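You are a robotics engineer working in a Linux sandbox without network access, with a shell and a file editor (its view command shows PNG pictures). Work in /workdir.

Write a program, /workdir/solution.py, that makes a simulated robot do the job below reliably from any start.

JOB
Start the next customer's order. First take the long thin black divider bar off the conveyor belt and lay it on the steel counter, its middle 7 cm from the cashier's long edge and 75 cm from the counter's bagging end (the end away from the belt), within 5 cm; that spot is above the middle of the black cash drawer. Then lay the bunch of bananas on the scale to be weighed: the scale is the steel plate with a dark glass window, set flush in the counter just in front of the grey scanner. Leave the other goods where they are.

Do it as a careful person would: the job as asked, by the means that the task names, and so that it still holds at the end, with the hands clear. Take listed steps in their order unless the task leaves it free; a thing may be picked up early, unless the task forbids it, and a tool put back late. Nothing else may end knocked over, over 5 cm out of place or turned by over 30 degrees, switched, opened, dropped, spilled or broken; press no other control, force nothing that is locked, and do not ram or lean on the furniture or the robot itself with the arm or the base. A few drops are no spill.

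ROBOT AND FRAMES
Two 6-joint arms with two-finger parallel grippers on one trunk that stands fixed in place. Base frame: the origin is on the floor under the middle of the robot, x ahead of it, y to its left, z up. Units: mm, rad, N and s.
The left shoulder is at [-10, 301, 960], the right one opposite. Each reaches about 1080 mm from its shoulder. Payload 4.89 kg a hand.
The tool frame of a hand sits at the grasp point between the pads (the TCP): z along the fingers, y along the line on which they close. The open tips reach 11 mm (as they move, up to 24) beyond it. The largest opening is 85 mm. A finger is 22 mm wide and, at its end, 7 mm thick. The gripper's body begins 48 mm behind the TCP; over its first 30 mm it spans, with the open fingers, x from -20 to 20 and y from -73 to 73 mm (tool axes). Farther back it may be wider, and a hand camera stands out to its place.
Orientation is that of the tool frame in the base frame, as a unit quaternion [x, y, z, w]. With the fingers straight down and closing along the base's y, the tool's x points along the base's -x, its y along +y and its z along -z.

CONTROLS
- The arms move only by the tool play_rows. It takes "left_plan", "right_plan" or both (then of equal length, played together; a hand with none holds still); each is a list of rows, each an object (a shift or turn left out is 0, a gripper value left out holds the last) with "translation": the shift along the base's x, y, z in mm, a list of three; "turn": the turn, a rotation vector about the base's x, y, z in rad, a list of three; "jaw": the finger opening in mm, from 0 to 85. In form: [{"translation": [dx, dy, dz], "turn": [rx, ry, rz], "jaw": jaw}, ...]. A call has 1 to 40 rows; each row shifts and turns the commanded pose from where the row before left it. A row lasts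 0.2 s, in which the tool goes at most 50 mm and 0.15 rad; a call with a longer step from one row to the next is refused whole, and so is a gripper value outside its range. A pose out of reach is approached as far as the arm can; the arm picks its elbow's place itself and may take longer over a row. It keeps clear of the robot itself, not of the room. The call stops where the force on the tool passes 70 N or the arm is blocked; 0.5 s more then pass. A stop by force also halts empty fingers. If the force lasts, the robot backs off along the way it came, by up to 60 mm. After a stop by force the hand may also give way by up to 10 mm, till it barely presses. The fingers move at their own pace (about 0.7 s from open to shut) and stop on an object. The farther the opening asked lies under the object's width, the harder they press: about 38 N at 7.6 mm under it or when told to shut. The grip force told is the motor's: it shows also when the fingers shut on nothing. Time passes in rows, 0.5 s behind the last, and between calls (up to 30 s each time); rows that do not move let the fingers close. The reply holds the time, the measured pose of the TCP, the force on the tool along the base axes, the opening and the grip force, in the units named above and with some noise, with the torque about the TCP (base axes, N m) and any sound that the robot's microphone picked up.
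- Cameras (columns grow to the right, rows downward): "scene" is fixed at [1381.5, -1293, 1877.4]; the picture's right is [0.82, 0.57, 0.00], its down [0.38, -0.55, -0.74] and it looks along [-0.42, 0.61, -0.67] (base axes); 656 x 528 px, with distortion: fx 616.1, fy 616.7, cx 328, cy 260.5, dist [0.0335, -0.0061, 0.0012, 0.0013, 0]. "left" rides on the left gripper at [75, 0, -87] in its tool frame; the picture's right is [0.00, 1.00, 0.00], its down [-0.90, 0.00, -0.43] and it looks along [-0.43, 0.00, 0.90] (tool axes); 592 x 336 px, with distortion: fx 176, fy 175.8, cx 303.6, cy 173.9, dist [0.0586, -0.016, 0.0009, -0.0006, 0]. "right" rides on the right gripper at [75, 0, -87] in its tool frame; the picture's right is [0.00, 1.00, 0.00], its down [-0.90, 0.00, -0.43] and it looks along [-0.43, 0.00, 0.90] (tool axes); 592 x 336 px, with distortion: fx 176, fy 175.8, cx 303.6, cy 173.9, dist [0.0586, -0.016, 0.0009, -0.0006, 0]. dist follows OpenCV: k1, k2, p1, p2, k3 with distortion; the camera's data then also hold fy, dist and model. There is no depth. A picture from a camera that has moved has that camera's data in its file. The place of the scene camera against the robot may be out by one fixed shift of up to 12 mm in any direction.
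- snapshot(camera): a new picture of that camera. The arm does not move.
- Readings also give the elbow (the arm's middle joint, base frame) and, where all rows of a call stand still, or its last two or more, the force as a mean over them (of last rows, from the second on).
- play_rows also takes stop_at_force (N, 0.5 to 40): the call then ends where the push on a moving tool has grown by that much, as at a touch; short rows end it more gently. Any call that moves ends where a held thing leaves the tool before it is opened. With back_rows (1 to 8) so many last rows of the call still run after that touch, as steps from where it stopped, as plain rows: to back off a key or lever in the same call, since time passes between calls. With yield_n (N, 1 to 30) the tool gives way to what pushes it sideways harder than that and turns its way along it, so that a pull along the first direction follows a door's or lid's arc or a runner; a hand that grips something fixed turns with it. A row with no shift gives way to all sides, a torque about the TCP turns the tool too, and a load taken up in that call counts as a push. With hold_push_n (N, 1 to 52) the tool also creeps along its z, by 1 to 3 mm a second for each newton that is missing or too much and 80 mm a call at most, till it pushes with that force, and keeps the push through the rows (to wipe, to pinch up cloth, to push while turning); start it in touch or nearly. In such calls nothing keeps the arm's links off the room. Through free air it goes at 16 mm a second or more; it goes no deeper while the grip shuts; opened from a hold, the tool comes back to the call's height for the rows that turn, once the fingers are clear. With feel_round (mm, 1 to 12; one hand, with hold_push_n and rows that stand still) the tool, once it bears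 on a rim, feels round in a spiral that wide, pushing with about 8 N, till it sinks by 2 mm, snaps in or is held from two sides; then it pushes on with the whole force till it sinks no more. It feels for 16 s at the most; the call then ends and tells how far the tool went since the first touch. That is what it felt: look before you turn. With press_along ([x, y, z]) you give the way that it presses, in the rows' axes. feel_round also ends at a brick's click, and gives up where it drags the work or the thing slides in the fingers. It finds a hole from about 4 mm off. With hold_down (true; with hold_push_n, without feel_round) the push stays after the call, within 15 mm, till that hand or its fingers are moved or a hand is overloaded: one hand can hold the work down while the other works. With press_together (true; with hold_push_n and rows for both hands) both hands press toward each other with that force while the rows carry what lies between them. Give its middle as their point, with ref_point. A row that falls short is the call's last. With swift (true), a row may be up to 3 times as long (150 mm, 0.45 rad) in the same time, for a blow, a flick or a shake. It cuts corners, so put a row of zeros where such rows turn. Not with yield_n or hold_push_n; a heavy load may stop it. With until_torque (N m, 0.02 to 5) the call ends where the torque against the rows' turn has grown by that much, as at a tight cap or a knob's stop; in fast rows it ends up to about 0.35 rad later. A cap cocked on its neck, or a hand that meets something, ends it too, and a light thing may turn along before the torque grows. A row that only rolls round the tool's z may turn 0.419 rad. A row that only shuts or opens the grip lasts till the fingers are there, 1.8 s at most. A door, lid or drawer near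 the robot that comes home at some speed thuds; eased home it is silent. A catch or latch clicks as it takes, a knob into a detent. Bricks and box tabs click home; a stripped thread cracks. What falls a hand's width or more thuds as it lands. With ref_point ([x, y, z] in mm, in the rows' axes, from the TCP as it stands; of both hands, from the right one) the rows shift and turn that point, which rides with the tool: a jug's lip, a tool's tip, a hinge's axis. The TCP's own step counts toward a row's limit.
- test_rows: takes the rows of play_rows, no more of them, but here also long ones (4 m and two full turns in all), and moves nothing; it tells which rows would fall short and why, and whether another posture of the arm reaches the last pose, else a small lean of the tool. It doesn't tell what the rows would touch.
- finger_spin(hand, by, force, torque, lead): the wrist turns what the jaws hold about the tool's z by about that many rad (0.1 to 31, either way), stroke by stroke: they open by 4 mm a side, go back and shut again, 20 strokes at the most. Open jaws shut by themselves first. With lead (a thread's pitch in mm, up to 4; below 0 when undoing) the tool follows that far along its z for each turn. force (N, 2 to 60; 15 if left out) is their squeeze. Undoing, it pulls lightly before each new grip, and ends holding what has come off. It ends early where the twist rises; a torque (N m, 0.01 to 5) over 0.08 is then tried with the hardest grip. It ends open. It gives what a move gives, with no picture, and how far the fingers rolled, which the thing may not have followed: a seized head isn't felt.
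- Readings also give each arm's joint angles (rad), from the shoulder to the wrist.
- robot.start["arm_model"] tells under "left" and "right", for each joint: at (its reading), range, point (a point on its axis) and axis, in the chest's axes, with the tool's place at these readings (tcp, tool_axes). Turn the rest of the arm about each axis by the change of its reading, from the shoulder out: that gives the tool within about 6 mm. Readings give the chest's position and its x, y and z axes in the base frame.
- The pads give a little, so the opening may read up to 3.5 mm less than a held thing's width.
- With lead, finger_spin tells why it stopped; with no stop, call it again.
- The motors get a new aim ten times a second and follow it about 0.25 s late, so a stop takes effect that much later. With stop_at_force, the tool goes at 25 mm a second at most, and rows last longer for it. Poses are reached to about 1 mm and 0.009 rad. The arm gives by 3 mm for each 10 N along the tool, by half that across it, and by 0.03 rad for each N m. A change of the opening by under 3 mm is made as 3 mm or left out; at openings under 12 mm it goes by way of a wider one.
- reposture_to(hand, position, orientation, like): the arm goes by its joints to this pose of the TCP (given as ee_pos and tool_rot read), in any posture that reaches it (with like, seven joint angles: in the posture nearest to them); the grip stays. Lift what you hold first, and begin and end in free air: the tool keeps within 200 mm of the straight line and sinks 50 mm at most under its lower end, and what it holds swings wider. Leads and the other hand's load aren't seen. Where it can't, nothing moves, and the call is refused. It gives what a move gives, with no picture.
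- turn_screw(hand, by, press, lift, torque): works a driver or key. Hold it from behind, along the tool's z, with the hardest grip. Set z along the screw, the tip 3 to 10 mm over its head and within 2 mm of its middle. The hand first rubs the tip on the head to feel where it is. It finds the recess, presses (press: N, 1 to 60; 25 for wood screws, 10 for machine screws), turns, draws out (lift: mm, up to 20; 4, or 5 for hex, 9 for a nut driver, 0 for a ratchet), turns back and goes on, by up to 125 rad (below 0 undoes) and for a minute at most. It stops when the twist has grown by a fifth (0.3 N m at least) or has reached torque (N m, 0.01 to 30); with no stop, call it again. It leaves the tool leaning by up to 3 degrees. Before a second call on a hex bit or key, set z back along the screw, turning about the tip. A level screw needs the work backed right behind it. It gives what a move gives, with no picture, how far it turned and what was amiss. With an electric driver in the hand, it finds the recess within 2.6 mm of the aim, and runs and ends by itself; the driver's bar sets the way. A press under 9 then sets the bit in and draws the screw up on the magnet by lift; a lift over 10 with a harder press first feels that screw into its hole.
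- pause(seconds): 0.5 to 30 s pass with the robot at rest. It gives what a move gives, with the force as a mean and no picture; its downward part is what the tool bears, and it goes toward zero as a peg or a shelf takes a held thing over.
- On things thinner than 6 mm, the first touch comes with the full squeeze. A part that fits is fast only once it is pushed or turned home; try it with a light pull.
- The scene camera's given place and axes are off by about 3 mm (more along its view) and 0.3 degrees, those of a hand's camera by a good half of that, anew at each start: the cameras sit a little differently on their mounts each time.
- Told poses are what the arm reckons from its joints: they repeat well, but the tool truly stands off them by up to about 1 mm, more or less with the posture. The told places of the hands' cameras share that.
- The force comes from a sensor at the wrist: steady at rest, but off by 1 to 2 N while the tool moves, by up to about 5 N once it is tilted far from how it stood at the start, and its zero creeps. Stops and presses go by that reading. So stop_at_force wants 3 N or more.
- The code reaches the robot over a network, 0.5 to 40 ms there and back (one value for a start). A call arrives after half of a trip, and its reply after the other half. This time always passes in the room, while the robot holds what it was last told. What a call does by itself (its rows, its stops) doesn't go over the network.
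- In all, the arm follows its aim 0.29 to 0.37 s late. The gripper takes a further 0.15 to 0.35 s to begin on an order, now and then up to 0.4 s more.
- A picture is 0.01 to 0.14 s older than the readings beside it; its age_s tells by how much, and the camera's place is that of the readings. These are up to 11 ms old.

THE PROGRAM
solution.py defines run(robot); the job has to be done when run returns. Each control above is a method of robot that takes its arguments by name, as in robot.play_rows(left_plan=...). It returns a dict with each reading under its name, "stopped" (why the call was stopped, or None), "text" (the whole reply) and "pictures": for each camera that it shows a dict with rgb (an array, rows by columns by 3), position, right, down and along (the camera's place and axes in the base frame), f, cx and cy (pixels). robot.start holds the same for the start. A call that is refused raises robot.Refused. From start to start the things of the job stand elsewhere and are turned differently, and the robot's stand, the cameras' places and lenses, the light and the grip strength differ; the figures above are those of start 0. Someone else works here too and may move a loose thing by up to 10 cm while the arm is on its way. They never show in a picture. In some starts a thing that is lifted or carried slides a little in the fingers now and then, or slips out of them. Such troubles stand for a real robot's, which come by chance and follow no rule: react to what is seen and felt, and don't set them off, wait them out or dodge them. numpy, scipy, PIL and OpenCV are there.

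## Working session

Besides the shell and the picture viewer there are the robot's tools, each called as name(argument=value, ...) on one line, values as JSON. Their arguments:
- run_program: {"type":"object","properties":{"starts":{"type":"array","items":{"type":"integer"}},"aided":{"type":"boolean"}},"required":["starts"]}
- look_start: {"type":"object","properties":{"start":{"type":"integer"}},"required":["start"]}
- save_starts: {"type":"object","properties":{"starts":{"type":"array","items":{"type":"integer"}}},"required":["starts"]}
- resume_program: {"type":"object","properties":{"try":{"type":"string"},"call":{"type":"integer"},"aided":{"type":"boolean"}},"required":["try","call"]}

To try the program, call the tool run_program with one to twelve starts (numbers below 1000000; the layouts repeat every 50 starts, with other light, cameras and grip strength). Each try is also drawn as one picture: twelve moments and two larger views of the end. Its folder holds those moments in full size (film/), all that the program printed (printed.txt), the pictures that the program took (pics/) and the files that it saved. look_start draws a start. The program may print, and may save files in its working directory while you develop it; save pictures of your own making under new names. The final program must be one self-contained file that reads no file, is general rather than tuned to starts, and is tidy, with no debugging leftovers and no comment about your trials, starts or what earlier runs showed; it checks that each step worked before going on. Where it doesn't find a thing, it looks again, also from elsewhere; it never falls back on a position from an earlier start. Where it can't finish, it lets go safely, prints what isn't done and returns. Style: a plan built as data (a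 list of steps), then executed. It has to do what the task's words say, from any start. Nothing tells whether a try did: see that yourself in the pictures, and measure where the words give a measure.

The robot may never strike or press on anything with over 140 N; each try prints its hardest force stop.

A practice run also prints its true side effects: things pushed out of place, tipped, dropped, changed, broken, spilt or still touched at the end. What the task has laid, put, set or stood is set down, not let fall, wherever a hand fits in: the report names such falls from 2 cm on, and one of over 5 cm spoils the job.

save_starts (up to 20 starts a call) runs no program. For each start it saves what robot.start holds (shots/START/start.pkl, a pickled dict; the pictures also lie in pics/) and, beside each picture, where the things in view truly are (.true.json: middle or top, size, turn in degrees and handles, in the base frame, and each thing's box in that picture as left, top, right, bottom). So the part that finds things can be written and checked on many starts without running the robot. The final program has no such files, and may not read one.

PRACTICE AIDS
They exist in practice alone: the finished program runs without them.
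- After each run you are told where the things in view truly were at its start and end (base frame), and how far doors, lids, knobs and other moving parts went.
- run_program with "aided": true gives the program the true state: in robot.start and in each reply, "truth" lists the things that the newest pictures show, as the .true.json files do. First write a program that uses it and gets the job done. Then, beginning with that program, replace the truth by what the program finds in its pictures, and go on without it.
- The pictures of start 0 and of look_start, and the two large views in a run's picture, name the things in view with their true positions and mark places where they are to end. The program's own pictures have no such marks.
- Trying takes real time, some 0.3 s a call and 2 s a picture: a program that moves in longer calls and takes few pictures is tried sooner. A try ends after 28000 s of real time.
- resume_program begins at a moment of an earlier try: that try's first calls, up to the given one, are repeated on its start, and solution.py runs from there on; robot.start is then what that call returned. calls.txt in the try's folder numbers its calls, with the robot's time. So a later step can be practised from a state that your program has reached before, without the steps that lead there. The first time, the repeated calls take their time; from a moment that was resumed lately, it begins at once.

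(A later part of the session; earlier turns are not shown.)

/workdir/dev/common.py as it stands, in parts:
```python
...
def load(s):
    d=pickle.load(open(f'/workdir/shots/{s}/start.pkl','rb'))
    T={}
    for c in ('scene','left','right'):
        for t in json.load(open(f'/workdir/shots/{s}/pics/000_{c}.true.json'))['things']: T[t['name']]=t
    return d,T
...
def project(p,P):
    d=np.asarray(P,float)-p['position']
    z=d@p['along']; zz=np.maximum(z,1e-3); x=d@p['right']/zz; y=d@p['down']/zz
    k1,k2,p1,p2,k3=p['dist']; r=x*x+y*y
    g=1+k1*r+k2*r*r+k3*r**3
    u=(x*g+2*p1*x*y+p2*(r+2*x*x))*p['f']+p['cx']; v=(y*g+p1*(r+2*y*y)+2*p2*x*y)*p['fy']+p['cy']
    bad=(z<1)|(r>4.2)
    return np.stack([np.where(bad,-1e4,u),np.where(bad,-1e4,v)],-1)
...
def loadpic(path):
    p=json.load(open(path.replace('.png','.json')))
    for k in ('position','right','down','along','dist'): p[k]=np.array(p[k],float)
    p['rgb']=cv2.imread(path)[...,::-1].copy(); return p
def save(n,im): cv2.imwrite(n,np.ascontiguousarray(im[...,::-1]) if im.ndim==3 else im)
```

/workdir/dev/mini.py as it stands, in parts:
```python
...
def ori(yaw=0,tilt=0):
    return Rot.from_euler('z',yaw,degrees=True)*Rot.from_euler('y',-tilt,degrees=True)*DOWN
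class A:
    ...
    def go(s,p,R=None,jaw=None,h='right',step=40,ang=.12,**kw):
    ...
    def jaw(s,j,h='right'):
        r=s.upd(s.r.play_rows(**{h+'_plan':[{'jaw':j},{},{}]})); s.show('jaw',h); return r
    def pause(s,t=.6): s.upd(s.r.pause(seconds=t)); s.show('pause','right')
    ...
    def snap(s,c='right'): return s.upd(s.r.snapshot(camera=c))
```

```bash
cd /workdir; ls runs runs/003_start0 runs/003_start0/pics | head -70; head -50 runs/003_start0/printed.txt | cut -c1-400; cat > dev/mont.py <<'E'
import sys,cv2,numpy as np
out,cols,k=sys.argv[1],int(sys.argv[2]),float(sys.argv[3]); fs=sys.argv[4:]
ims=[cv2.resize(cv2.imread(f),None,fx=k,fy=k,interpolation=cv2.INTER_AREA if k<1 else cv2.INTER_CUBIC) for f in fs]
h=max(i.shape[0] for i in ims); w=max(i.shape[1] for i in ims)
M=np.zeros((h*-(-len(ims)//cols),w*cols,3),np.uint8)
for i,(im,f) in enumerate(zip(ims,fs)):
    cv2.putText(im,f.replace('runs/','').replace('/pics',''),(4,14),0,.45,(0,255,0))
    M[i//cols*h:i//cols*h+im.shape[0],i%cols*w:i%cols*w+im.shape[1]]=im
cv2.imwrite(out,M)
E
python3 dev/mont.py /tmp/a.jpg 3 1 $(ls runs/003_start0/pics/*{left,right}.png | grep -v /000_ | sort)
```

```text
runs:
003_start0

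runs/003_start0:
calls.txt
film
film.png
pics
printed.txt
solution.py

runs/003_start0/pics:
000_left.json
000_left.png
000_right.json
000_right.png
000_scene.json
000_scene.png
002_left.json
002_left.png
005_right.json
005_right.png
007_right.json
007_right.png
009_right.json
009_right.png
012_right.json
012_right.png
013_scene.json
013_scene.png
015_right.json
015_right.png
019_right.json
019_right.png
021_right.json
021_right.png
024_right.json
024_right.png
026_right.json
026_right.png
028_right.json
028_right.png
030_right.json
030_right.png
031_scene.json
031_scene.png
033_right.json
033_right.png
037_right.json
037_right.png
038_scene.json
038_scene.png
041_right.json
041_right.png
042_scene.json
042_scene.png
045_right.json
045_right.png
046_scene.json
046_scene.png
[{'name': 'lane divider bar', 'centre': [1088.0, -643.0, 884.0], 'size': [360.0, 28.0, 28.0], 'yaw': 162.0, 'tilt': 0, 'foot_top_z': [870.0, 898.0]}, {'name': 'front strip', 'top': [585.0, -50.0, 870.0], 'size': [1100.0, 240.0], 'yaw': -90.0}, {'name': 'bunch of bananas', 'centre': [648.0, -257.0, 9
go 3.5 [479.2, 560.8, 1199.4] F [0.1, 0.0, 0.3] M [0.0, 0.01, 0.0] w 85.1 0.1 q [-0.634, -0.154, 0.0, 1.567, 1.41, 1.567, -0.635] None []
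time_s: 3.5
left_ee_pos: [479.2, 560.8, 1199.4]
left_tool_rot: [0.001, 1.0, -0.003, 0.0]
left_force: [0.1, 0.0, 0.3]
left_moment: [0.0, 0.01, 0.0]
left_width: 85.1
left_grip_force: 0.1
left_joint angles: [-0.634, -0.154, 0.0, 1.567, 1.41, 1.567, -0.635]
left_elbow: [11.0, 375.9, 1380.1]
right_ee_pos: [404.6, -434.6, 1093.4]
right_tool_rot: [0.0, 1.0, 0.0, 0.0]
right_force: [-0.1, 0.2, -0.2]
right_moment: [-0.02, -0.01, 0.01]
right_width: 85.1
right_grip_force: 0.0
right_joint angles: [-0.442, -0.422, 0.0, 2.025, 1.602, 1.571, -0.442]
right_elbow: [-94.0, -339.1, 1348.1]
left joints allow a turn about the tool's z of: [2.269, -3.665]
chest position: [-0.1, 0.1, 959.9]
chest axes: [[1.0, 0.0001, 0.0], [-0.0001, 1.0, 0.0], [0.0, 0.0, 1.0]] dict_keys(['stopped', 'text', 'time_s', 'left_ee_pos', 'left_tool_rot', 'left_force', 'left_moment', 'left_width', 'left_grip_force', 'left_joint angles', 'left_elbow', 'right_ee_pos', 'right_tool_rot', 'right_force', 'right_moment', 'right_width', 'right_grip_force', 'right_joint angles', 'right_elbow', "left joints allow a tu
taken dict_keys(['stopped', 'text', 'taken', 'truth', 'pictures'])
go 5.9 [648.1, -256.6, 1099.5] F [-0.6, 0.3, 0.2] M [-0.03, -0.09, 0.01] w 85.1 0.0 q [0.049, 0.25, 0.0, 1.398, 1.644, 1.573, 0.049] None []
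go 7.2 [667.9, -257.0, 1000.1] F [-0.4, -0.5, 0.1] M [0.08, -0.06, 0.02] w 85.1 0.1 q [0.047, 0.34, 0.0, 1.538, 1.876, 1.571, 0.047] None []
go 8.7 [537.4, -257.4, 970.0] F [0.1, 1.4, 0.7] M [-0.18, 0.07, -0.06] w 85.1 0.0 q [0.07, -0.03, 0.0, 2.206, 2.531, 1.592, 0.065] None []
go 11.9 [647.6, -257.0, 999.9] F [-0.2, -0.3, -0.5] M [0.05, -0.03, 0.01] w 85.1 0.1 q [0.047, 0.295, 0.0, 1.597, 1.888, 1.566, 1.389] None []
go 13.0 [662.2, -315.8, 983.6] F [0.0, -0.1, 0.0] M [0.02, 0.01, 0.02] w 85.1 0.1 q [-0.049, 0.311, 0.0, 1.623, 1.936, 1.573, 1.293] None []
go 16.2 [647.4, -257.6, 1012.2] F [0.1, -0.7, -0.4] M [0.11, 0.0, 0.01] w 85.1 0.0 q [0.047, 0.283, 0.0, 1.585, 1.871, 1.569, 0.047] None []
go 19.9 [634.4, -198.7, 983.7] F [0.9, -0.2, 0.9] M [0.05, 0.15, 0.01] w 85.1 0.1 q [0.148, 0.321, 0.0, 1.607, 1.927, 1.571, -1.644] None []
go 21.4 [654.0, -285.9, 983.5] F [-0.1, 1.0, 0.2] M [-0.12, 0.0, 0.01] w 85.1 0.1 q [0.0, 0.307, 0.0, 1.628, 1.932, 1.571, -1.801] None []
go 25.3 [700.7, -470.3, 1099.8] F [-0.2, 0.4, -0.1] M [-0.06, 0.01, 0.0] w 85.1 0.1 q [-0.286, 0.332, 0.0, 1.29, 1.616, 1.576, -0.286] None []
go 27.0 [880.2, -499.2, 1050.1] F [-0.5, 0.9, -0.3] M [-0.14, -0.08, -0.03] w 85.1 0.1 q [-0.264, 0.719, 0.0, 0.874, 1.768, 1.557, -0.089] None []
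go 28.5 [944.7, -597.3, 1013.8] F [0.4, 1.8, 0.5] M [-0.26, 0.1, -0.06] w 85.1 0.1 q [-0.351, 0.929, 0.0, 0.627, 1.817, 1.555, -0.035] None []
go 29.9 [1022.4, -620.6, 944.0] F [0.0, 2.6, -0.2] M [-0.36, 0.0, -0.13] w 55.0 0.0 q [-0.346, 1.157, 0.0, 0.436, 2.026, 1.56, -0.03] None []
go 32.5 [1035.1, -626.1, 897.8] F [-0.5, 1.3, -0.2] M [-0.17, -0.05, -0.06] w 55.0 0.0 q [-0.347, 1.243, 0.0, 0.386, 2.066, 1.557, -0.021] None []
pause 33.7 [1035.0, -626.3, 897.9] F [-0.4, 1.5, 0.1] M [-0.19, -0.02, -0.07] w 55.0 0.1 q [-0.347, 1.243, 0.0, 0.386, 2.068, 1.557, -0.021] None []
jaw 35.4 [1034.9, -626.3, 898.0] F [-0.1, 1.5, 0.4] M [-0.2, -0.05, -0.03] w 28.2 38.1 q [-0.347, 1.241, 0.0, 0.389, 2.07, 1.557, -0.021] None []
go 37.0 [1026.0, -623.3, 927.5] F [0.1, 1.7, -1.7] M [-0.22, 0.04, -0.1] w 28.2 37.8 q [-0.347, 1.18, 0.0, 0.435, 2.049, 1.552, -0.03] None []
pause 38.1 [1026.0, -623.3, 927.6] F [0.1, 2.1, -1.1] M [-0.27, 0.08, -0.12] w 28.2 37.7 q [-0.347, 1.176, 0.0, 0.443, 2.061, 1.557, -0.031] None []
{'name': 'lane divider bar', 'centre': [1079.0, -640.0, 914.0], 'size': [360.0, 28.0, 28.0], 'yaw': 163.0, 'tilt': 0, 'foot_top_z': [900.0, 928.0]}
go 41.2 [803.2, -550.3, 928.2] F [0.6, 1.6, -1.2] M [-0.2, 0.15, -0.08] w 28.2 38.4 q [-0.356, 0.552, 0.0, 1.6, 2.583, 1.555, -0.04] None []
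pause 42.4 [803.3, -550.2, 927.9] F [0.6, 1.7, -1.0] M [-0.21, 0.16, -0.1] w 28.2 38.3 q [-0.356, 0.552, 0.0, 1.6, 2.583, 1.555, -0.04] None []
{'name': 'lane divider bar', 'centre': [856.0, -567.0, 913.0], 'size': [360.0, 28.0, 28.0], 'yaw': 163.0, 'tilt': 1, 'foot_top_z': [897.0, 929.0]}
go 44.6 [803.7, -550.3, 897.8] F [0.0, 2.6, 2.1] M [-0.21, 0.29, -0.13] w 28.2 38.0 q [-0.36, 0.592, 0.0, 1.632, 2.665, 1.548, -0.042] stopped in row 1 (right hand): the force on the tool changed by as much as was asked; the commanded pose now lies on the row's line, as far along as the tool got []
pause 45.8 [802.9, -550.2, 898.0] F [0.4, 1.9, -0.1] M [-0.27, 0.04, -0.1] w 28.2 38.3 q [-0.36, 0.59, 0.0, 1.637, 2.669, 1.548, -0.042] None []
jaw 47.7 [802.9, -550.2, 898.1] F [0.2, 1.9, 0.5] M [-0.23, 0.07, -0.1] w 60.2 0.1 q [-0.36, 0.59, 0.0, 1.635, 2.669, 1.548, -0.042] None []
go 49.0 [802.6, -549.7, 1003.8] F [0.0, 1.2, -0.3] M [-0.15, 0.01, -0.08] w 60.2 0.1 q [-0.358, 0.464, 0.0, 1.52, 2.416, 1.555, -0.031] None []
```

View /tmp/a.jpg

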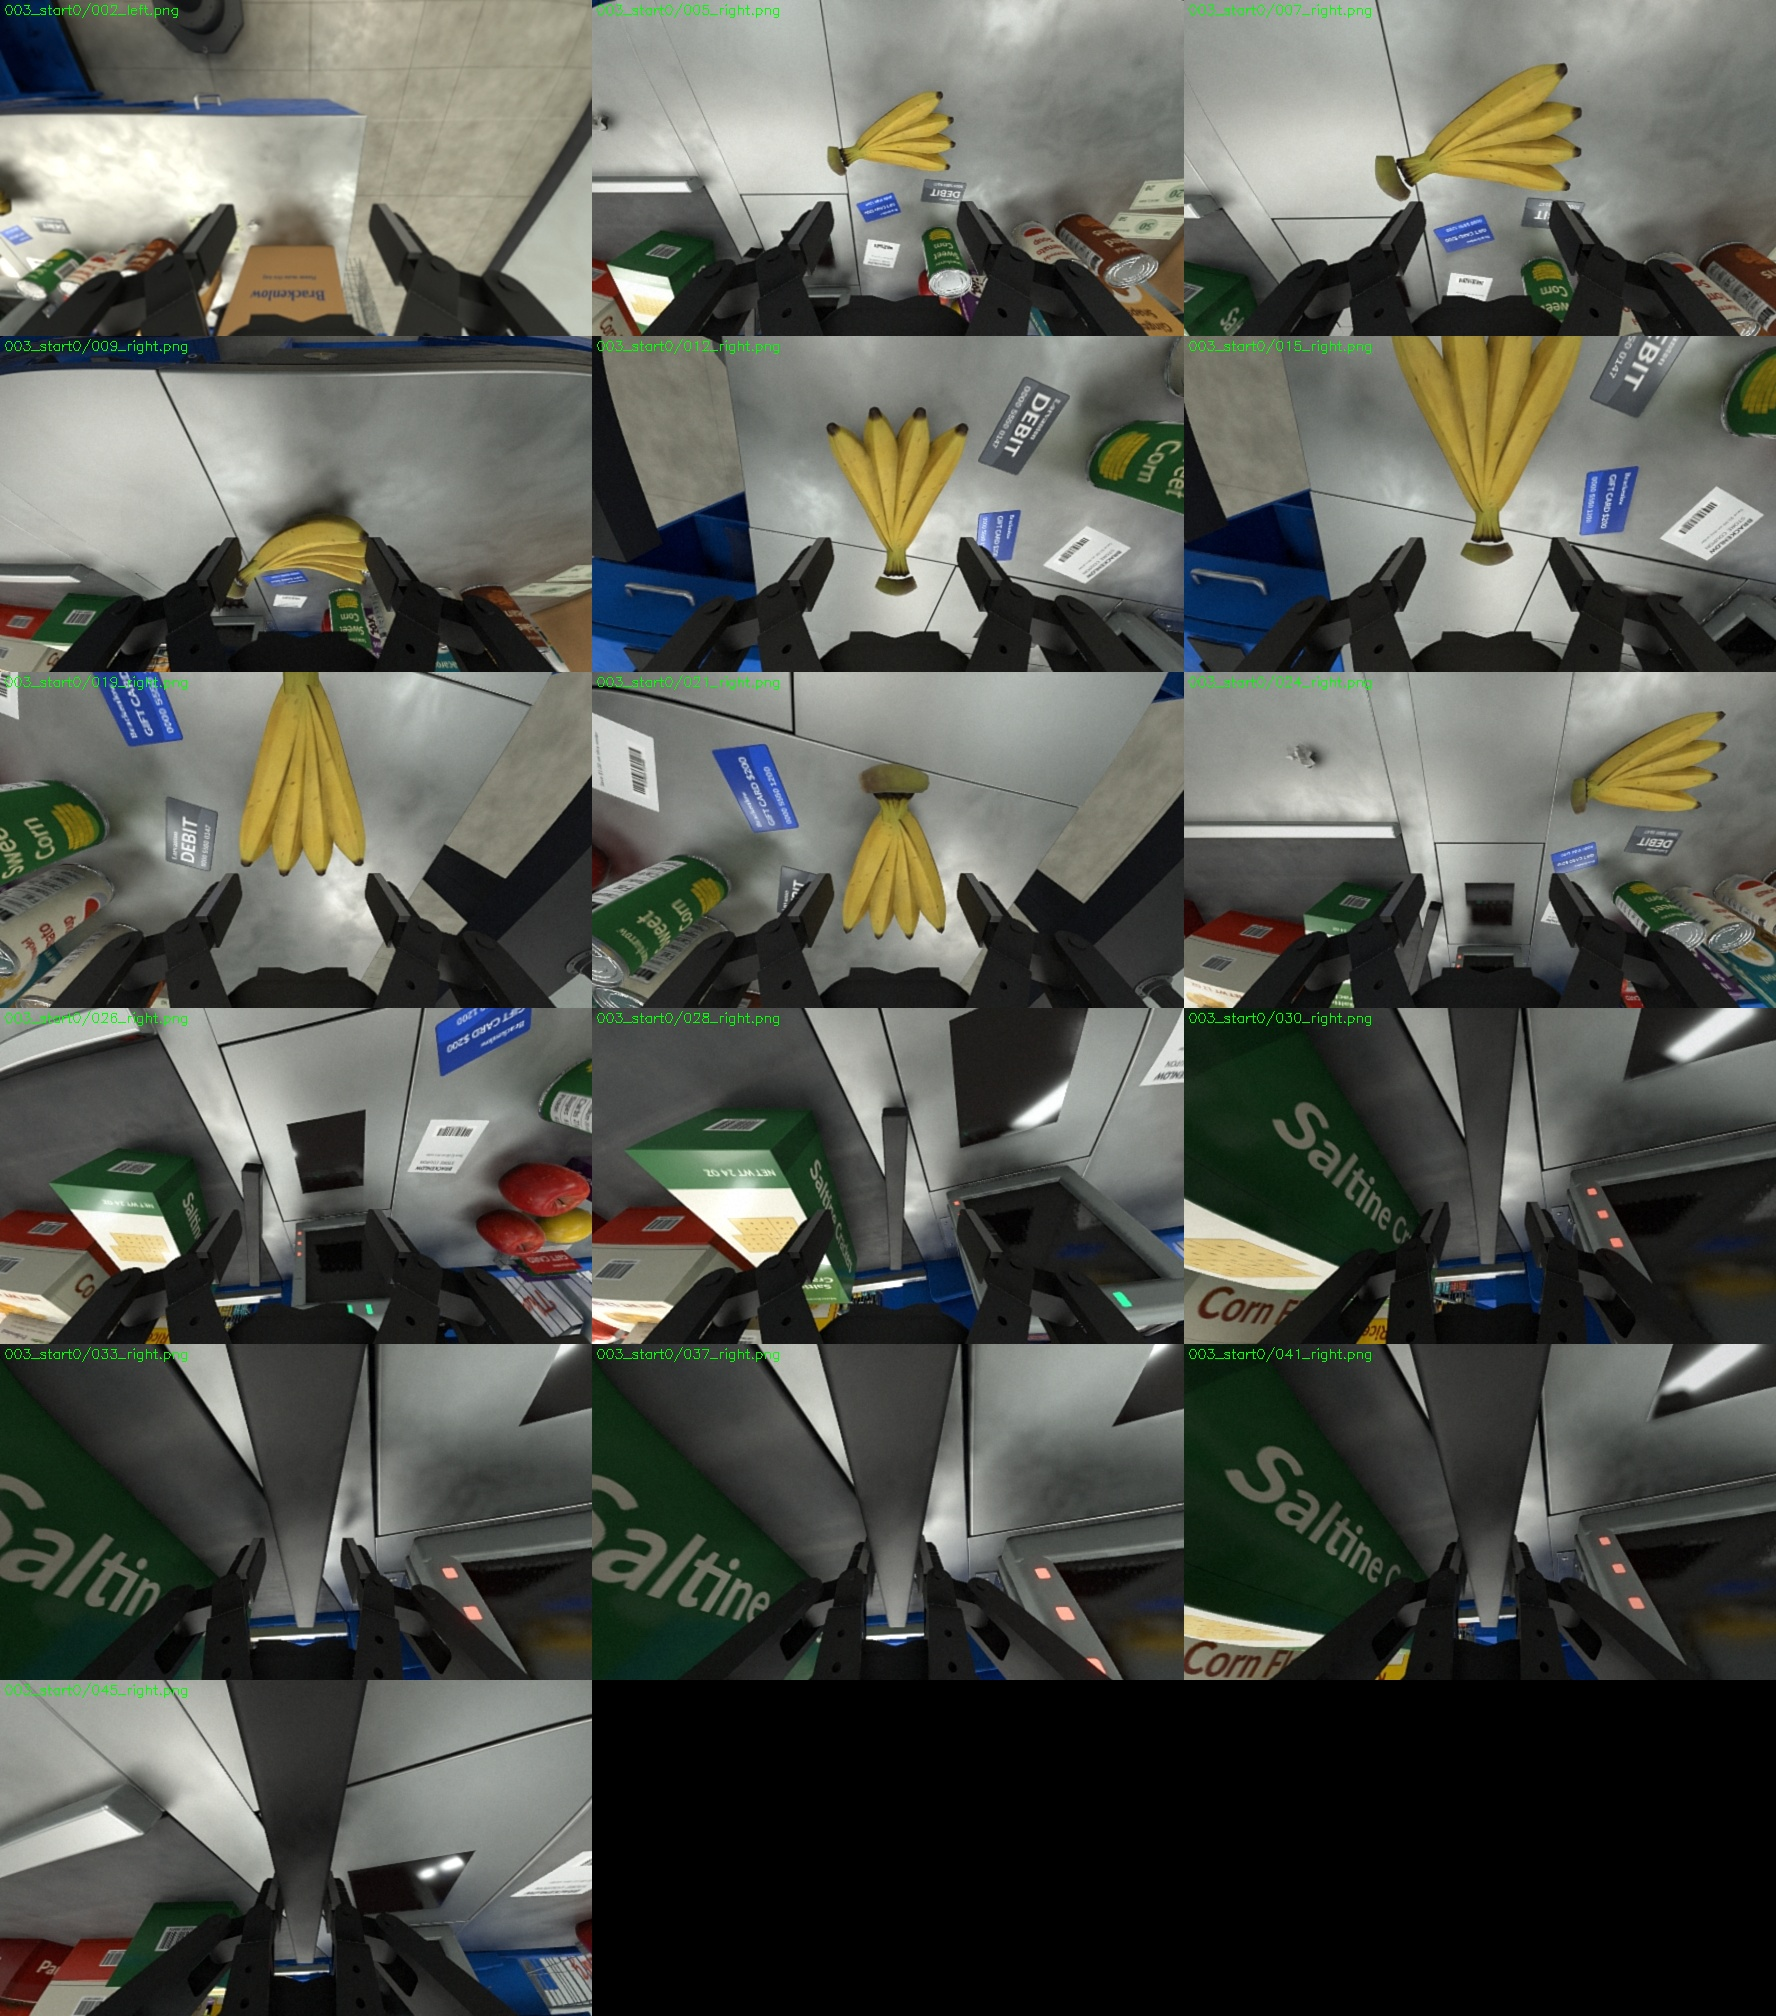

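```bash
cd /workdir; python3 dev/mont.py /tmp/a.jpg 2 1.3 runs/003_start0/pics/0{38,46}_scene.png; cd dev; cat > carve.py <<'E'
from common import *
import glob
def yellow(rgb):
    f=rgb.astype(float)+1; r,g,b=f[...,0],f[...,1],f[...,2]
    return ((np.minimum(r,g)-b)/np.maximum(r,g)>0.22)&(r>.85*g)&(g>.6*r)&(r>40)
views=[]
d,T=load(0); B=T['bunch of bananas']
for n in (5,7,9,12,15,19,21,24): views.append((loadpic(f'../runs/003_start0/pics/{n:03d}_right.png'),B,3))
for s in range(30):
    d,T=load(s)
    views.append((d['pictures']['scene'],T['bunch of bananas'],0))
    for c in ('left','right'): views.append((d['pictures'][c],T['bunch of bananas'],1))
U,V,Z=np.meshgrid(np.arange(-100,101,2.),np.arange(-70,71,2.),np.arange(0,81,2.),indexing='ij')
num=np.zeros(U.shape);den=np.zeros(U.shape)
for p,B,wt in views:
    if not wt: continue
    a=np.radians(B['yaw']); c=B['centre']
    P=np.stack([c[0]+U*np.cos(a)-V*np.sin(a),c[1]+U*np.sin(a)+V*np.cos(a),870+Z],-1)
    uv=project(p,P).round().astype(int); h,w=p['rgb'].shape[:2]
    ok=(uv[...,0]>=0)&(uv[...,0]<w)&(uv[...,1]>=0)&(uv[...,1]<h)
    free=np.ones((h,w),bool); free[198:,:245]=0; free[198:,362:]=0; free[290:]=0
    u=uv[...,0].clip(0,w-1);v=uv[...,1].clip(0,h-1); ok&=free[v,u]
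    num+=wt*ok*yellow(p['rgb'])[v,u]; den+=wt*ok
occ=num/np.maximum(den,1); np.save('occ.npy',occ)
O=occ>.9
top=np.where(O,Z,0).max(2); 
k=8
t=cv2.applyColorMap((top.T*3.5).clip(0,255).astype(np.uint8),cv2.COLORMAP_JET)
side=cv2.applyColorMap((O.sum(1).T[::-1]*4).clip(0,255).astype(np.uint8),cv2.COLORMAP_JET)
cv2.imwrite('/tmp/b.png',cv2.resize(np.vstack([t,side]),None,fx=k,fy=k,interpolation=cv2.INTER_NEAREST))
for i in range(0,101,3):
    if O[i].any(): 
        w=[(np.ptp(V[i,:,j][O[i,:,j]]) if O[i,:,j].any() else 0) for j in range(41)]
        print(U[i,0,0],'v',V[i][O[i]].min(),V[i][O[i]].max(),'z',Z[i][O[i]].min(),Z[i][O[i]].max(),'widest at',2*np.mean(np.flatnonzero(np.array(w)>=max(w)-2)).round())
E
python3 carve.py
```

```text
-82.0 v -22.0 18.0 z 38.0 54.0 widest at 48.0
-76.0 v -26.0 26.0 z 28.0 60.0 widest at 38.0
-70.0 v -58.0 56.0 z 18.0 62.0 widest at 44.0
-64.0 v -58.0 60.0 z 8.0 66.0 widest at 44.0
-58.0 v -60.0 62.0 z 0.0 72.0 widest at 42.0
-52.0 v -60.0 62.0 z 0.0 76.0 widest at 38.0
-46.0 v -58.0 60.0 z 0.0 78.0 widest at 36.0
-40.0 v -58.0 60.0 z 0.0 76.0 widest at 34.0
-34.0 v -56.0 58.0 z 0.0 78.0 widest at 32.0
-28.0 v -54.0 56.0 z 0.0 78.0 widest at 28.0
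-22.0 v -52.0 54.0 z 0.0 78.0 widest at 24.0
-16.0 v -50.0 52.0 z 0.0 76.0 widest at 24.0
-10.0 v -48.0 50.0 z 0.0 76.0 widest at 20.0
-4.0 v -46.0 48.0 z 0.0 74.0 widest at 20.0
2.0 v -44.0 46.0 z 0.0 72.0 widest at 20.0
8.0 v -42.0 44.0 z 0.0 70.0 widest at 18.0
14.0 v -38.0 42.0 z 0.0 68.0 widest at 20.0
20.0 v -36.0 38.0 z 0.0 64.0 widest at 20.0
26.0 v -34.0 36.0 z 0.0 64.0 widest at 18.0
32.0 v -30.0 32.0 z 0.0 62.0 widest at 20.0
38.0 v -28.0 30.0 z 0.0 58.0 widest at 20.0
44.0 v -24.0 26.0 z 0.0 56.0 widest at 24.0
50.0 v -22.0 22.0 z 2.0 58.0 widest at 24.0
56.0 v -18.0 20.0 z 10.0 56.0 widest at 28.0
62.0 v -14.0 16.0 z 18.0 56.0 widest at 30.0
68.0 v -10.0 12.0 z 26.0 58.0 widest at 40.0
74.0 v -10.0 12.0 z 36.0 62.0 widest at 50.0
80.0 v -10.0 10.0 z 50.0 60.0 widest at 56.0
86.0 v -6.0 4.0 z 44.0 70.0 widest at 50.0
92.0 v -20.0 20.0 z 60.0 80.0 widest at 64.0
98.0 v -14.0 12.0 z 60.0 74.0 widest at 68.0
```

View /tmp/a.jpg

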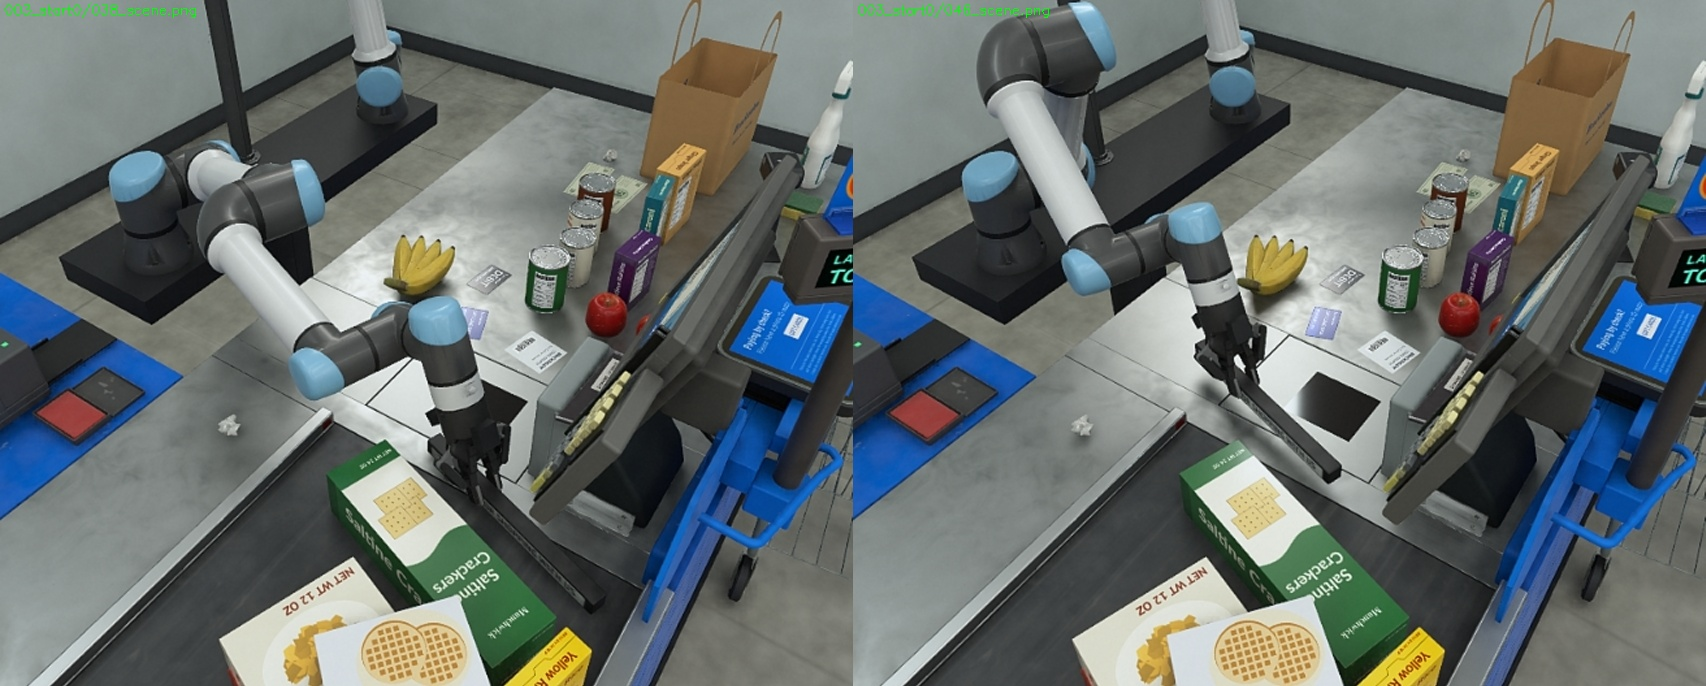

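View /tmp/b.png

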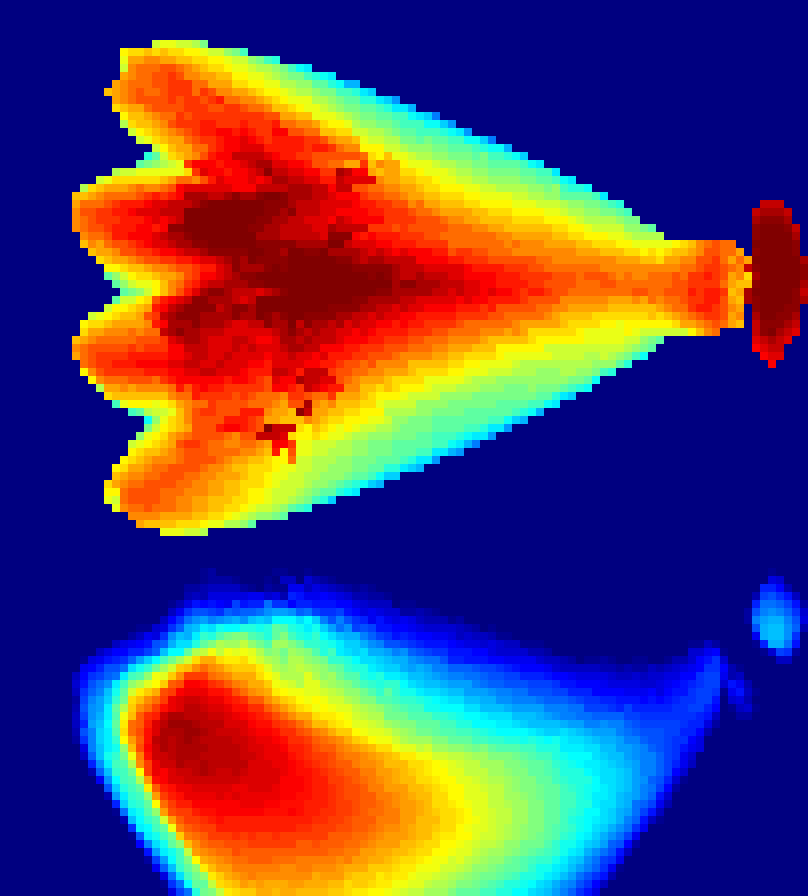

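```bash
cd /workdir; cat dev/mini.py > solution.py; cat >> solution.py <<'E'
def run(robot):
    a=A(robot); T=a.T
    for uu,z,j in ((30,21,0),(38,21,0),(48,24,0),(30,21,68),(72,45,0)):
        B=T['bunch of bananas']; b=np.array(B['centre']); yb=B['yaw']; b[2]=870
        print('=====',uu,z,j,B)
        u=np.array([np.cos(np.radians(yb)),np.sin(np.radians(yb)),0])
        g=b+u*uu+[0,0,z]
        a.go(g+[0,0,90],ori(yb),jaw=85)
        a.go(g+[0,0,30],ori(yb))
        a.go(g,ori(yb),stop_at_force=6); a.pause()
        a.jaw(j); a.snap(); print(T['bunch of bananas'])
        a.go(g+[0,0,30],step=8); a.pause(); a.snap(); print(T['bunch of bananas'])
        a.go(g+[0,-150,30],step=25); a.go(g+[0,0,30],step=25); a.pause(2); a.snap('scene'); print(T['bunch of bananas'])
        a.go(g+[0,0,-3],stop_at_force=8); a.pause(); a.jaw(85)
        a.go(g+[0,0,90]); a.snap()
E
```

```text
(no output)
```

run_program(starts=[0,4], aided=true)

```text
start 0: the program ran to its end; ended at 120 s after 90 calls; force stops 0; side effects: bananas broken; picture: runs/004_start0/film.png
truly, at the start (base frame, mm): lane divider bar middle [1088.0, -643.0, 884.0], turned 162.0 degrees; front strip top [585.0, -50.0, 870.0], turned -90.0 degrees; bunch of bananas middle [648.0, -257.0, 903.0], turned -77.0 degrees; scale top [910.0, -467.0, 870.0], turned -90.0 degrees; belt switch middle [471.0, -468.0, 764.0], turned to -12.0 degrees (shut -12.0, open 12.0); till power switch middle [471.0, -382.0, 766.0], turned to 12.0 degrees (shut -12.0, open 12.0); lane light switch middle [471.0, -554.0, 766.0], turned to 12.0 degrees (shut -12.0, open 12.0); crumpled receipt middle [621.0, -750.0, 885.0], turned -90.0 degrees; cash drawer middle [577.0, -44.0, 752.0], slid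 to 0.0 (shut 0.0, open 310.0)
truly, at the end (base frame, mm): lane divider bar middle [1088.0, -643.0, 884.0], turned 162.0 degrees; front strip top [585.0, -50.0, 870.0], turned -90.0 degrees; bunch of bananas middle [695.0, -403.0, 899.0], turned -95.0 degrees; scale top [910.0, -467.0, 870.0], turned -90.0 degrees; blue gift card middle [805.0, -295.0, 870.0], turned -70.0 degrees; scale platter middle [916.0, -467.0, 864.0], slid to 0.0 (shut 0.0, open 8.0); crumpled receipt middle [621.0, -750.0, 885.0], turned -90.0 degrees; belt switch middle [471.0, -468.0, 764.0], turned to -12.0 degrees (shut -12.0, open 12.0); lane light switch middle [471.0, -554.0, 766.0], turned to 12.0 degrees (shut -12.0, open 12.0); till power switch middle [471.0, -382.0, 766.0], turned to 12.0 degrees (shut -12.0, open 12.0); coupon slip middle [945.0, -295.0, 870.0], its own corners [[912.0, -248.0, 870.0], [895.0, -324.0, 870.0], [978.0, -342.0, 870.0], [995.0, -266.0, 870.0]], 100% lying open; grey bank card middle [765.0, -160.0, 870.0], turned -96.0 degrees; sweet corn can middle [890.0, -160.0, 925.0], turned -85.0 degrees; cash drawer middle [577.0, -44.0, 752.0], slid to 0.0 (shut 0.0, open 310.0)
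truly, parts that move: belt switch turns from -12 (shut) to 12 (open) degrees: -12 at the start, -12 to -12 on the way, -12 at the end; till power switch turns from -12 (shut) to 12 (open) degrees: 12 at the start, 12 to 12 on the way, 12 at the end; lane light switch turns from -12 (shut) to 12 (open) degrees: 12 at the start, 12 to 12 on the way, 12 at the end; cash drawer slides from 0 (shut) to 310 (open) mm: 0 at the start, 0 to 0 on the way, 0 at the end; scale platter slides from 0 (shut) to 8 (open) mm: 0 at the start, 0 to 0 on the way, 0 at the end
 'tilt': 5, 'foot_top_z': [859.0, 940.0]}
go 97.7 [680.4, -473.8, 1005.1] F [0.1, 0.2, -0.7] M [-0.03, 0.04, 0.0] w 84.8 0.1 q [-0.304, 0.319, 0.0, 1.553, 1.874, 1.569, 1.428] None []
go 98.8 [680.8, -474.1, 944.8] F [0.2, 0.4, 0.8] M [-0.05, 0.02, 0.0] w 84.8 0.0 q [-0.304, 0.372, 0.0, 1.644, 2.018, 1.571, 1.428] None []
go 100.7 [680.8, -474.2, 914.4] F [-0.1, 0.1, 0.3] M [0.01, -0.01, 0.0] w 84.8 0.1 q [-0.302, 0.407, 0.0, 1.679, 2.084, 1.576, 1.424] None []
pause 101.8 [680.8, -474.2, 914.5] F [0.0, 0.4, 0.4] M [-0.01, 0.01, 0.0] w 84.8 0.0 q [-0.302, 0.407, 0.0, 1.679, 2.084, 1.576, 1.424] None []
jaw 104.1 [680.7, -474.3, 913.8] F [0.0, 0.0, 1.2] M [-0.2, 0.13, 0.04] w 32.3 34.0 q [-0.3, 0.408, 0.0, 1.679, 2.084, 1.58, 1.424] None []
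{'name': 'bunch of bananas', 'centre': [694.0, -404.0, 900.0], 'size': [180.0, 123.0, 66.0], 'yaw': -95.0, 'tilt': 5, 'foot_top_z': [858.0, 942.0]}
go 105.7 [680.7, -474.4, 945.3] F [0.7, -0.3, -5.3] M [-0.32, 0.18, 0.0] w 32.3 33.9 q [-0.302, 0.374, 0.0, 1.639, 2.011, 1.574, 1.422] None []
pause 106.8 [680.8, -474.6, 945.4] F [0.3, -0.2, -5.4] M [-0.34, 0.13, -0.01] w 32.3 34.0 q [-0.304, 0.374, 0.0, 1.639, 2.011, 1.574, 1.422] None []
{'name': 'bunch of bananas', 'centre': [694.0, -404.0, 931.0], 'size': [180.0, 123.0, 66.0], 'yaw': -95.0, 'tilt': 5, 'foot_top_z': [890.0, 973.0]}
go 108.7 [681.0, -623.7, 944.9] F [0.5, 0.6, -5.2] M [-0.46, 0.16, 0.04] w 32.3 33.8 q [-0.522, 0.44, 0.0, 1.543, 1.981, 1.576, 1.204] None []
go 110.6 [680.5, -474.5, 945.4] F [0.4, -0.2, -5.2] M [-0.34, 0.12, 0.01] w 32.3 33.4 q [-0.304, 0.374, 0.0, 1.641, 2.011, 1.574, 1.422] None []
pause 113.2 [680.5, -474.7, 945.4] F [0.5, -0.2, -5.1] M [-0.33, 0.14, 0.01] w 32.3 33.6 q [-0.304, 0.374, 0.0, 1.641, 2.011, 1.574, 1.422] None []
{'name': 'bunch of bananas', 'centre': [694.0, -404.0, 931.0], 'size': [180.0, 123.0, 66.0], 'yaw': -95.0, 'tilt': 5, 'foot_top_z': [889.0, 973.0]}
go 115.2 [680.6, -474.1, 913.1] F [0.4, -0.9, -1.3] M [-0.26, 0.04, -0.01] w 32.3 33.4 q [-0.304, 0.408, 0.0, 1.682, 2.087, 1.569, 1.422] None []
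pause 116.3 [680.5, -474.0, 913.1] F [1.1, -1.1, -0.8] M [-0.21, 0.06, -0.06] w 32.3 34.1 q [-0.304, 0.408, 0.0, 1.682, 2.087, 1.569, 1.422] None []
jaw 118.9 [680.6, -474.1, 913.5] F [0.9, 0.6, 0.6] M [-0.07, 0.13, 0.01] w 84.8 0.1 q [-0.304, 0.408, 0.0, 1.681, 2.086, 1.571, 1.422] None []
go 120.2 [681.4, -474.0, 1003.7] F [0.2, 0.1, -0.1] M [0.0, 0.05, 0.0] w 84.8 0.0 q [-0.3, 0.326, 0.0, 1.548, 1.871, 1.578, 1.426] None []

start 4: the program ran to its end; ended at 118 s after 90 calls; force stops 0; side effects: bananas broken; picture: runs/004_start4/film.png
truly, at the start (base frame, mm): lane divider bar middle [1088.0, -593.0, 884.0], turned 162.0 degrees; front strip top [585.0, 0.0, 870.0], turned -90.0 degrees; bunch of bananas middle [661.0, -225.0, 903.0], turned -4.0 degrees; scale top [910.0, -417.0, 870.0], turned -90.0 degrees; grey bank card middle [765.0, -110.0, 870.0], turned -96.0 degrees; cash drawer middle [577.0, 6.0, 752.0], slid to 0.0 (shut 0.0, open 310.0); tomato soup can middle [870.0, 90.0, 920.0], turned -65.0 degrees; baked beans can middle [850.0, 180.0, 925.0], turned -90.0 degrees; tomato soup can middle [900.0, -10.0, 920.0], turned -110.0 degrees; sweet corn can middle [890.0, -110.0, 925.0], turned -85.0 degrees; belt switch middle [471.0, -418.0, 764.0], turned to -12.0 degrees (shut -12.0, open 12.0); lane light switch middle [471.0, -504.0, 766.0], turned to 12.0 degrees (shut -12.0, open 12.0); till power switch middle [471.0, -332.0, 766.0], turned to 12.0 degrees (shut -12.0, open 12.0); blue gift card middle [805.0, -245.0, 870.0], turned -70.0 degrees; crumpled receipt middle [621.0, -700.0, 885.0], turned -90.0 degrees; ink pad middle [385.0, -790.0, 878.0], turned 0.0 degrees
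truly, at the end (base frame, mm): lane divider bar middle [1088.0, -593.0, 884.0], turned 162.0 degrees; front strip top [585.0, 0.0, 870.0], turned -90.0 degrees; bunch of bananas middle [536.0, -251.0, 903.0], turned 17.0 degrees; scale top [910.0, -417.0, 870.0], turned -90.0 degrees; grey bank card middle [765.0, -110.0, 870.0], turned -96.0 degrees; blue gift card middle [805.0, -245.0, 870.0], turned -70.0 degrees; sweet corn can middle [890.0, -110.0, 925.0], turned -85.0 degrees; tomato soup can middle [870.0, 90.0, 920.0], turned -65.0 degrees; coupon slip middle [945.0, -245.0, 870.0], its own corners [[911.0, -198.0, 870.0], [895.0, -274.0, 870.0], [978.0, -292.0, 870.0], [995.0, -216.0, 870.0]], 100% lying open; tomato soup can middle [900.0, -10.0, 920.0], turned -110.0 degrees; baked beans can middle [850.0, 180.0, 925.0], turned -90.0 degrees; scale platter middle [916.0, -418.0, 864.0], slid to 0.0 (shut 0.0, open 8.0); apple middle [1020.0, -115.0, 903.0], turned -90.0 degrees
truly, parts that move: cash drawer slides from 0 (shut) to 310 (open) mm: 0 at the start, 0 to 0 on the way, 0 at the end; belt switch turns from -12 (shut) to 12 (open) degrees: -12 at the start, -12 to -12 on the way, -12 at the end; lane light switch turns from -12 (shut) to 12 (open) degrees: 12 at the start, 12 to 12 on the way, 12 at the end; till power switch turns from -12 (shut) to 12 (open) degrees: 12 at the start, 12 to 12 on the way, 12 at the end; scale platter slides from 0 (shut) to 8 (open) mm: 0 at the start, 0 to 0 on the way, 0 at the end
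, -0.25] None []
go 97.0 [603.7, -229.8, 945.6] F [-0.5, 0.3, 0.5] M [-0.01, -0.08, 0.0] w 85.3 0.0 q [0.101, 0.269, 0.0, 1.785, 2.054, 1.571, -0.244] None []
go 98.8 [604.1, -230.4, 914.4] F [-0.1, -0.2, 0.6] M [0.02, -0.05, 0.01] w 85.3 0.1 q [0.099, 0.307, 0.0, 1.826, 2.133, 1.571, -0.246] None []
pause 100.0 [604.1, -230.4, 914.6] F [0.2, 0.2, 0.7] M [-0.03, 0.0, 0.02] w 85.3 0.1 q [0.099, 0.307, 0.0, 1.826, 2.133, 1.571, -0.246] None []
jaw 102.2 [603.7, -230.4, 915.0] F [2.4, 0.2, 0.9] M [-0.18, -0.12, 0.1] w 23.0 31.1 q [0.105, 0.307, 0.0, 1.822, 2.129, 1.581, -0.248] None []
{'name': 'bunch of bananas', 'centre': [536.0, -253.0, 903.0], 'size': [180.0, 123.0, 66.0], 'yaw': 18.0, 'tilt': 2, 'foot_top_z': [867.0, 940.0]}
go 103.6 [603.9, -230.0, 945.1] F [-0.1, 0.1, -5.7] M [0.1, -0.39, -0.03] w 22.3 31.0 q [0.103, 0.271, 0.0, 1.784, 2.054, 1.573, -0.246] None []
pause 104.7 [604.0, -230.0, 944.9] F [-0.1, 0.0, -6.0] M [0.11, -0.39, -0.02] w 22.0 31.4 q [0.103, 0.271, 0.0, 1.784, 2.054, 1.573, -0.246] None []
{'name': 'bunch of bananas', 'centre': [536.0, -252.0, 931.0], 'size': [180.0, 123.0, 66.0], 'yaw': 18.0, 'tilt': 1, 'foot_top_z': [897.0, 966.0]}
go 106.7 [603.8, -381.1, 945.1] F [0.3, 0.1, -6.0] M [0.11, -0.33, 0.01] w 22.0 32.5 q [-0.176, 0.202, 0.0, 1.873, 2.075, 1.573, -0.524] None []
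go 108.7 [603.9, -230.7, 943.9] F [-0.2, -0.7, -6.0] M [0.22, -0.42, 0.01] w 22.0 31.7 q [0.101, 0.271, 0.0, 1.785, 2.056, 1.574, -0.246] None []
pause 111.2 [604.1, -230.3, 944.6] F [-0.4, -0.3, -5.6] M [0.18, -0.43, 0.0] w 22.0 31.8 q [0.103, 0.271, 0.0, 1.784, 2.054, 1.574, -0.246] None []
{'name': 'bunch of bananas', 'centre': [536.0, -251.0, 930.0], 'size': [180.0, 123.0, 66.0], 'yaw': 18.0, 'tilt': 0, 'foot_top_z': [896.0, 963.0]}
go 113.4 [603.8, -230.4, 917.3] F [0.0, 0.2, -4.8] M [0.09, -0.33, -0.01] w 21.6 31.8 q [0.103, 0.305, 0.0, 1.815, 2.115, 1.578, -0.244] stopped in row 1 (right hand): the force on the tool changed by as much as was asked; the commanded pose now lies on the row's line, as far along as the tool got []
pause 114.5 [603.9, -230.3, 917.5] F [-0.2, -0.1, -5.2] M [0.14, -0.4, 0.0] w 21.6 31.3 q [0.103, 0.305, 0.0, 1.815, 2.115, 1.578, -0.244] None []
jaw 116.3 [603.3, -230.5, 917.2] F [-0.5, 0.1, 0.2] M [0.0, -0.08, -0.03] w 85.3 0.1 q [0.103, 0.302, 0.0, 1.824, 2.128, 1.576, -0.244] None []
go 117.5 [603.1, -230.6, 1005.4] F [-0.2, 0.0, -0.3] M [0.0, -0.02, 0.0] w 85.3 0.0 q [0.103, 0.211, 0.0, 1.695, 1.906, 1.576, -0.244] None []
```

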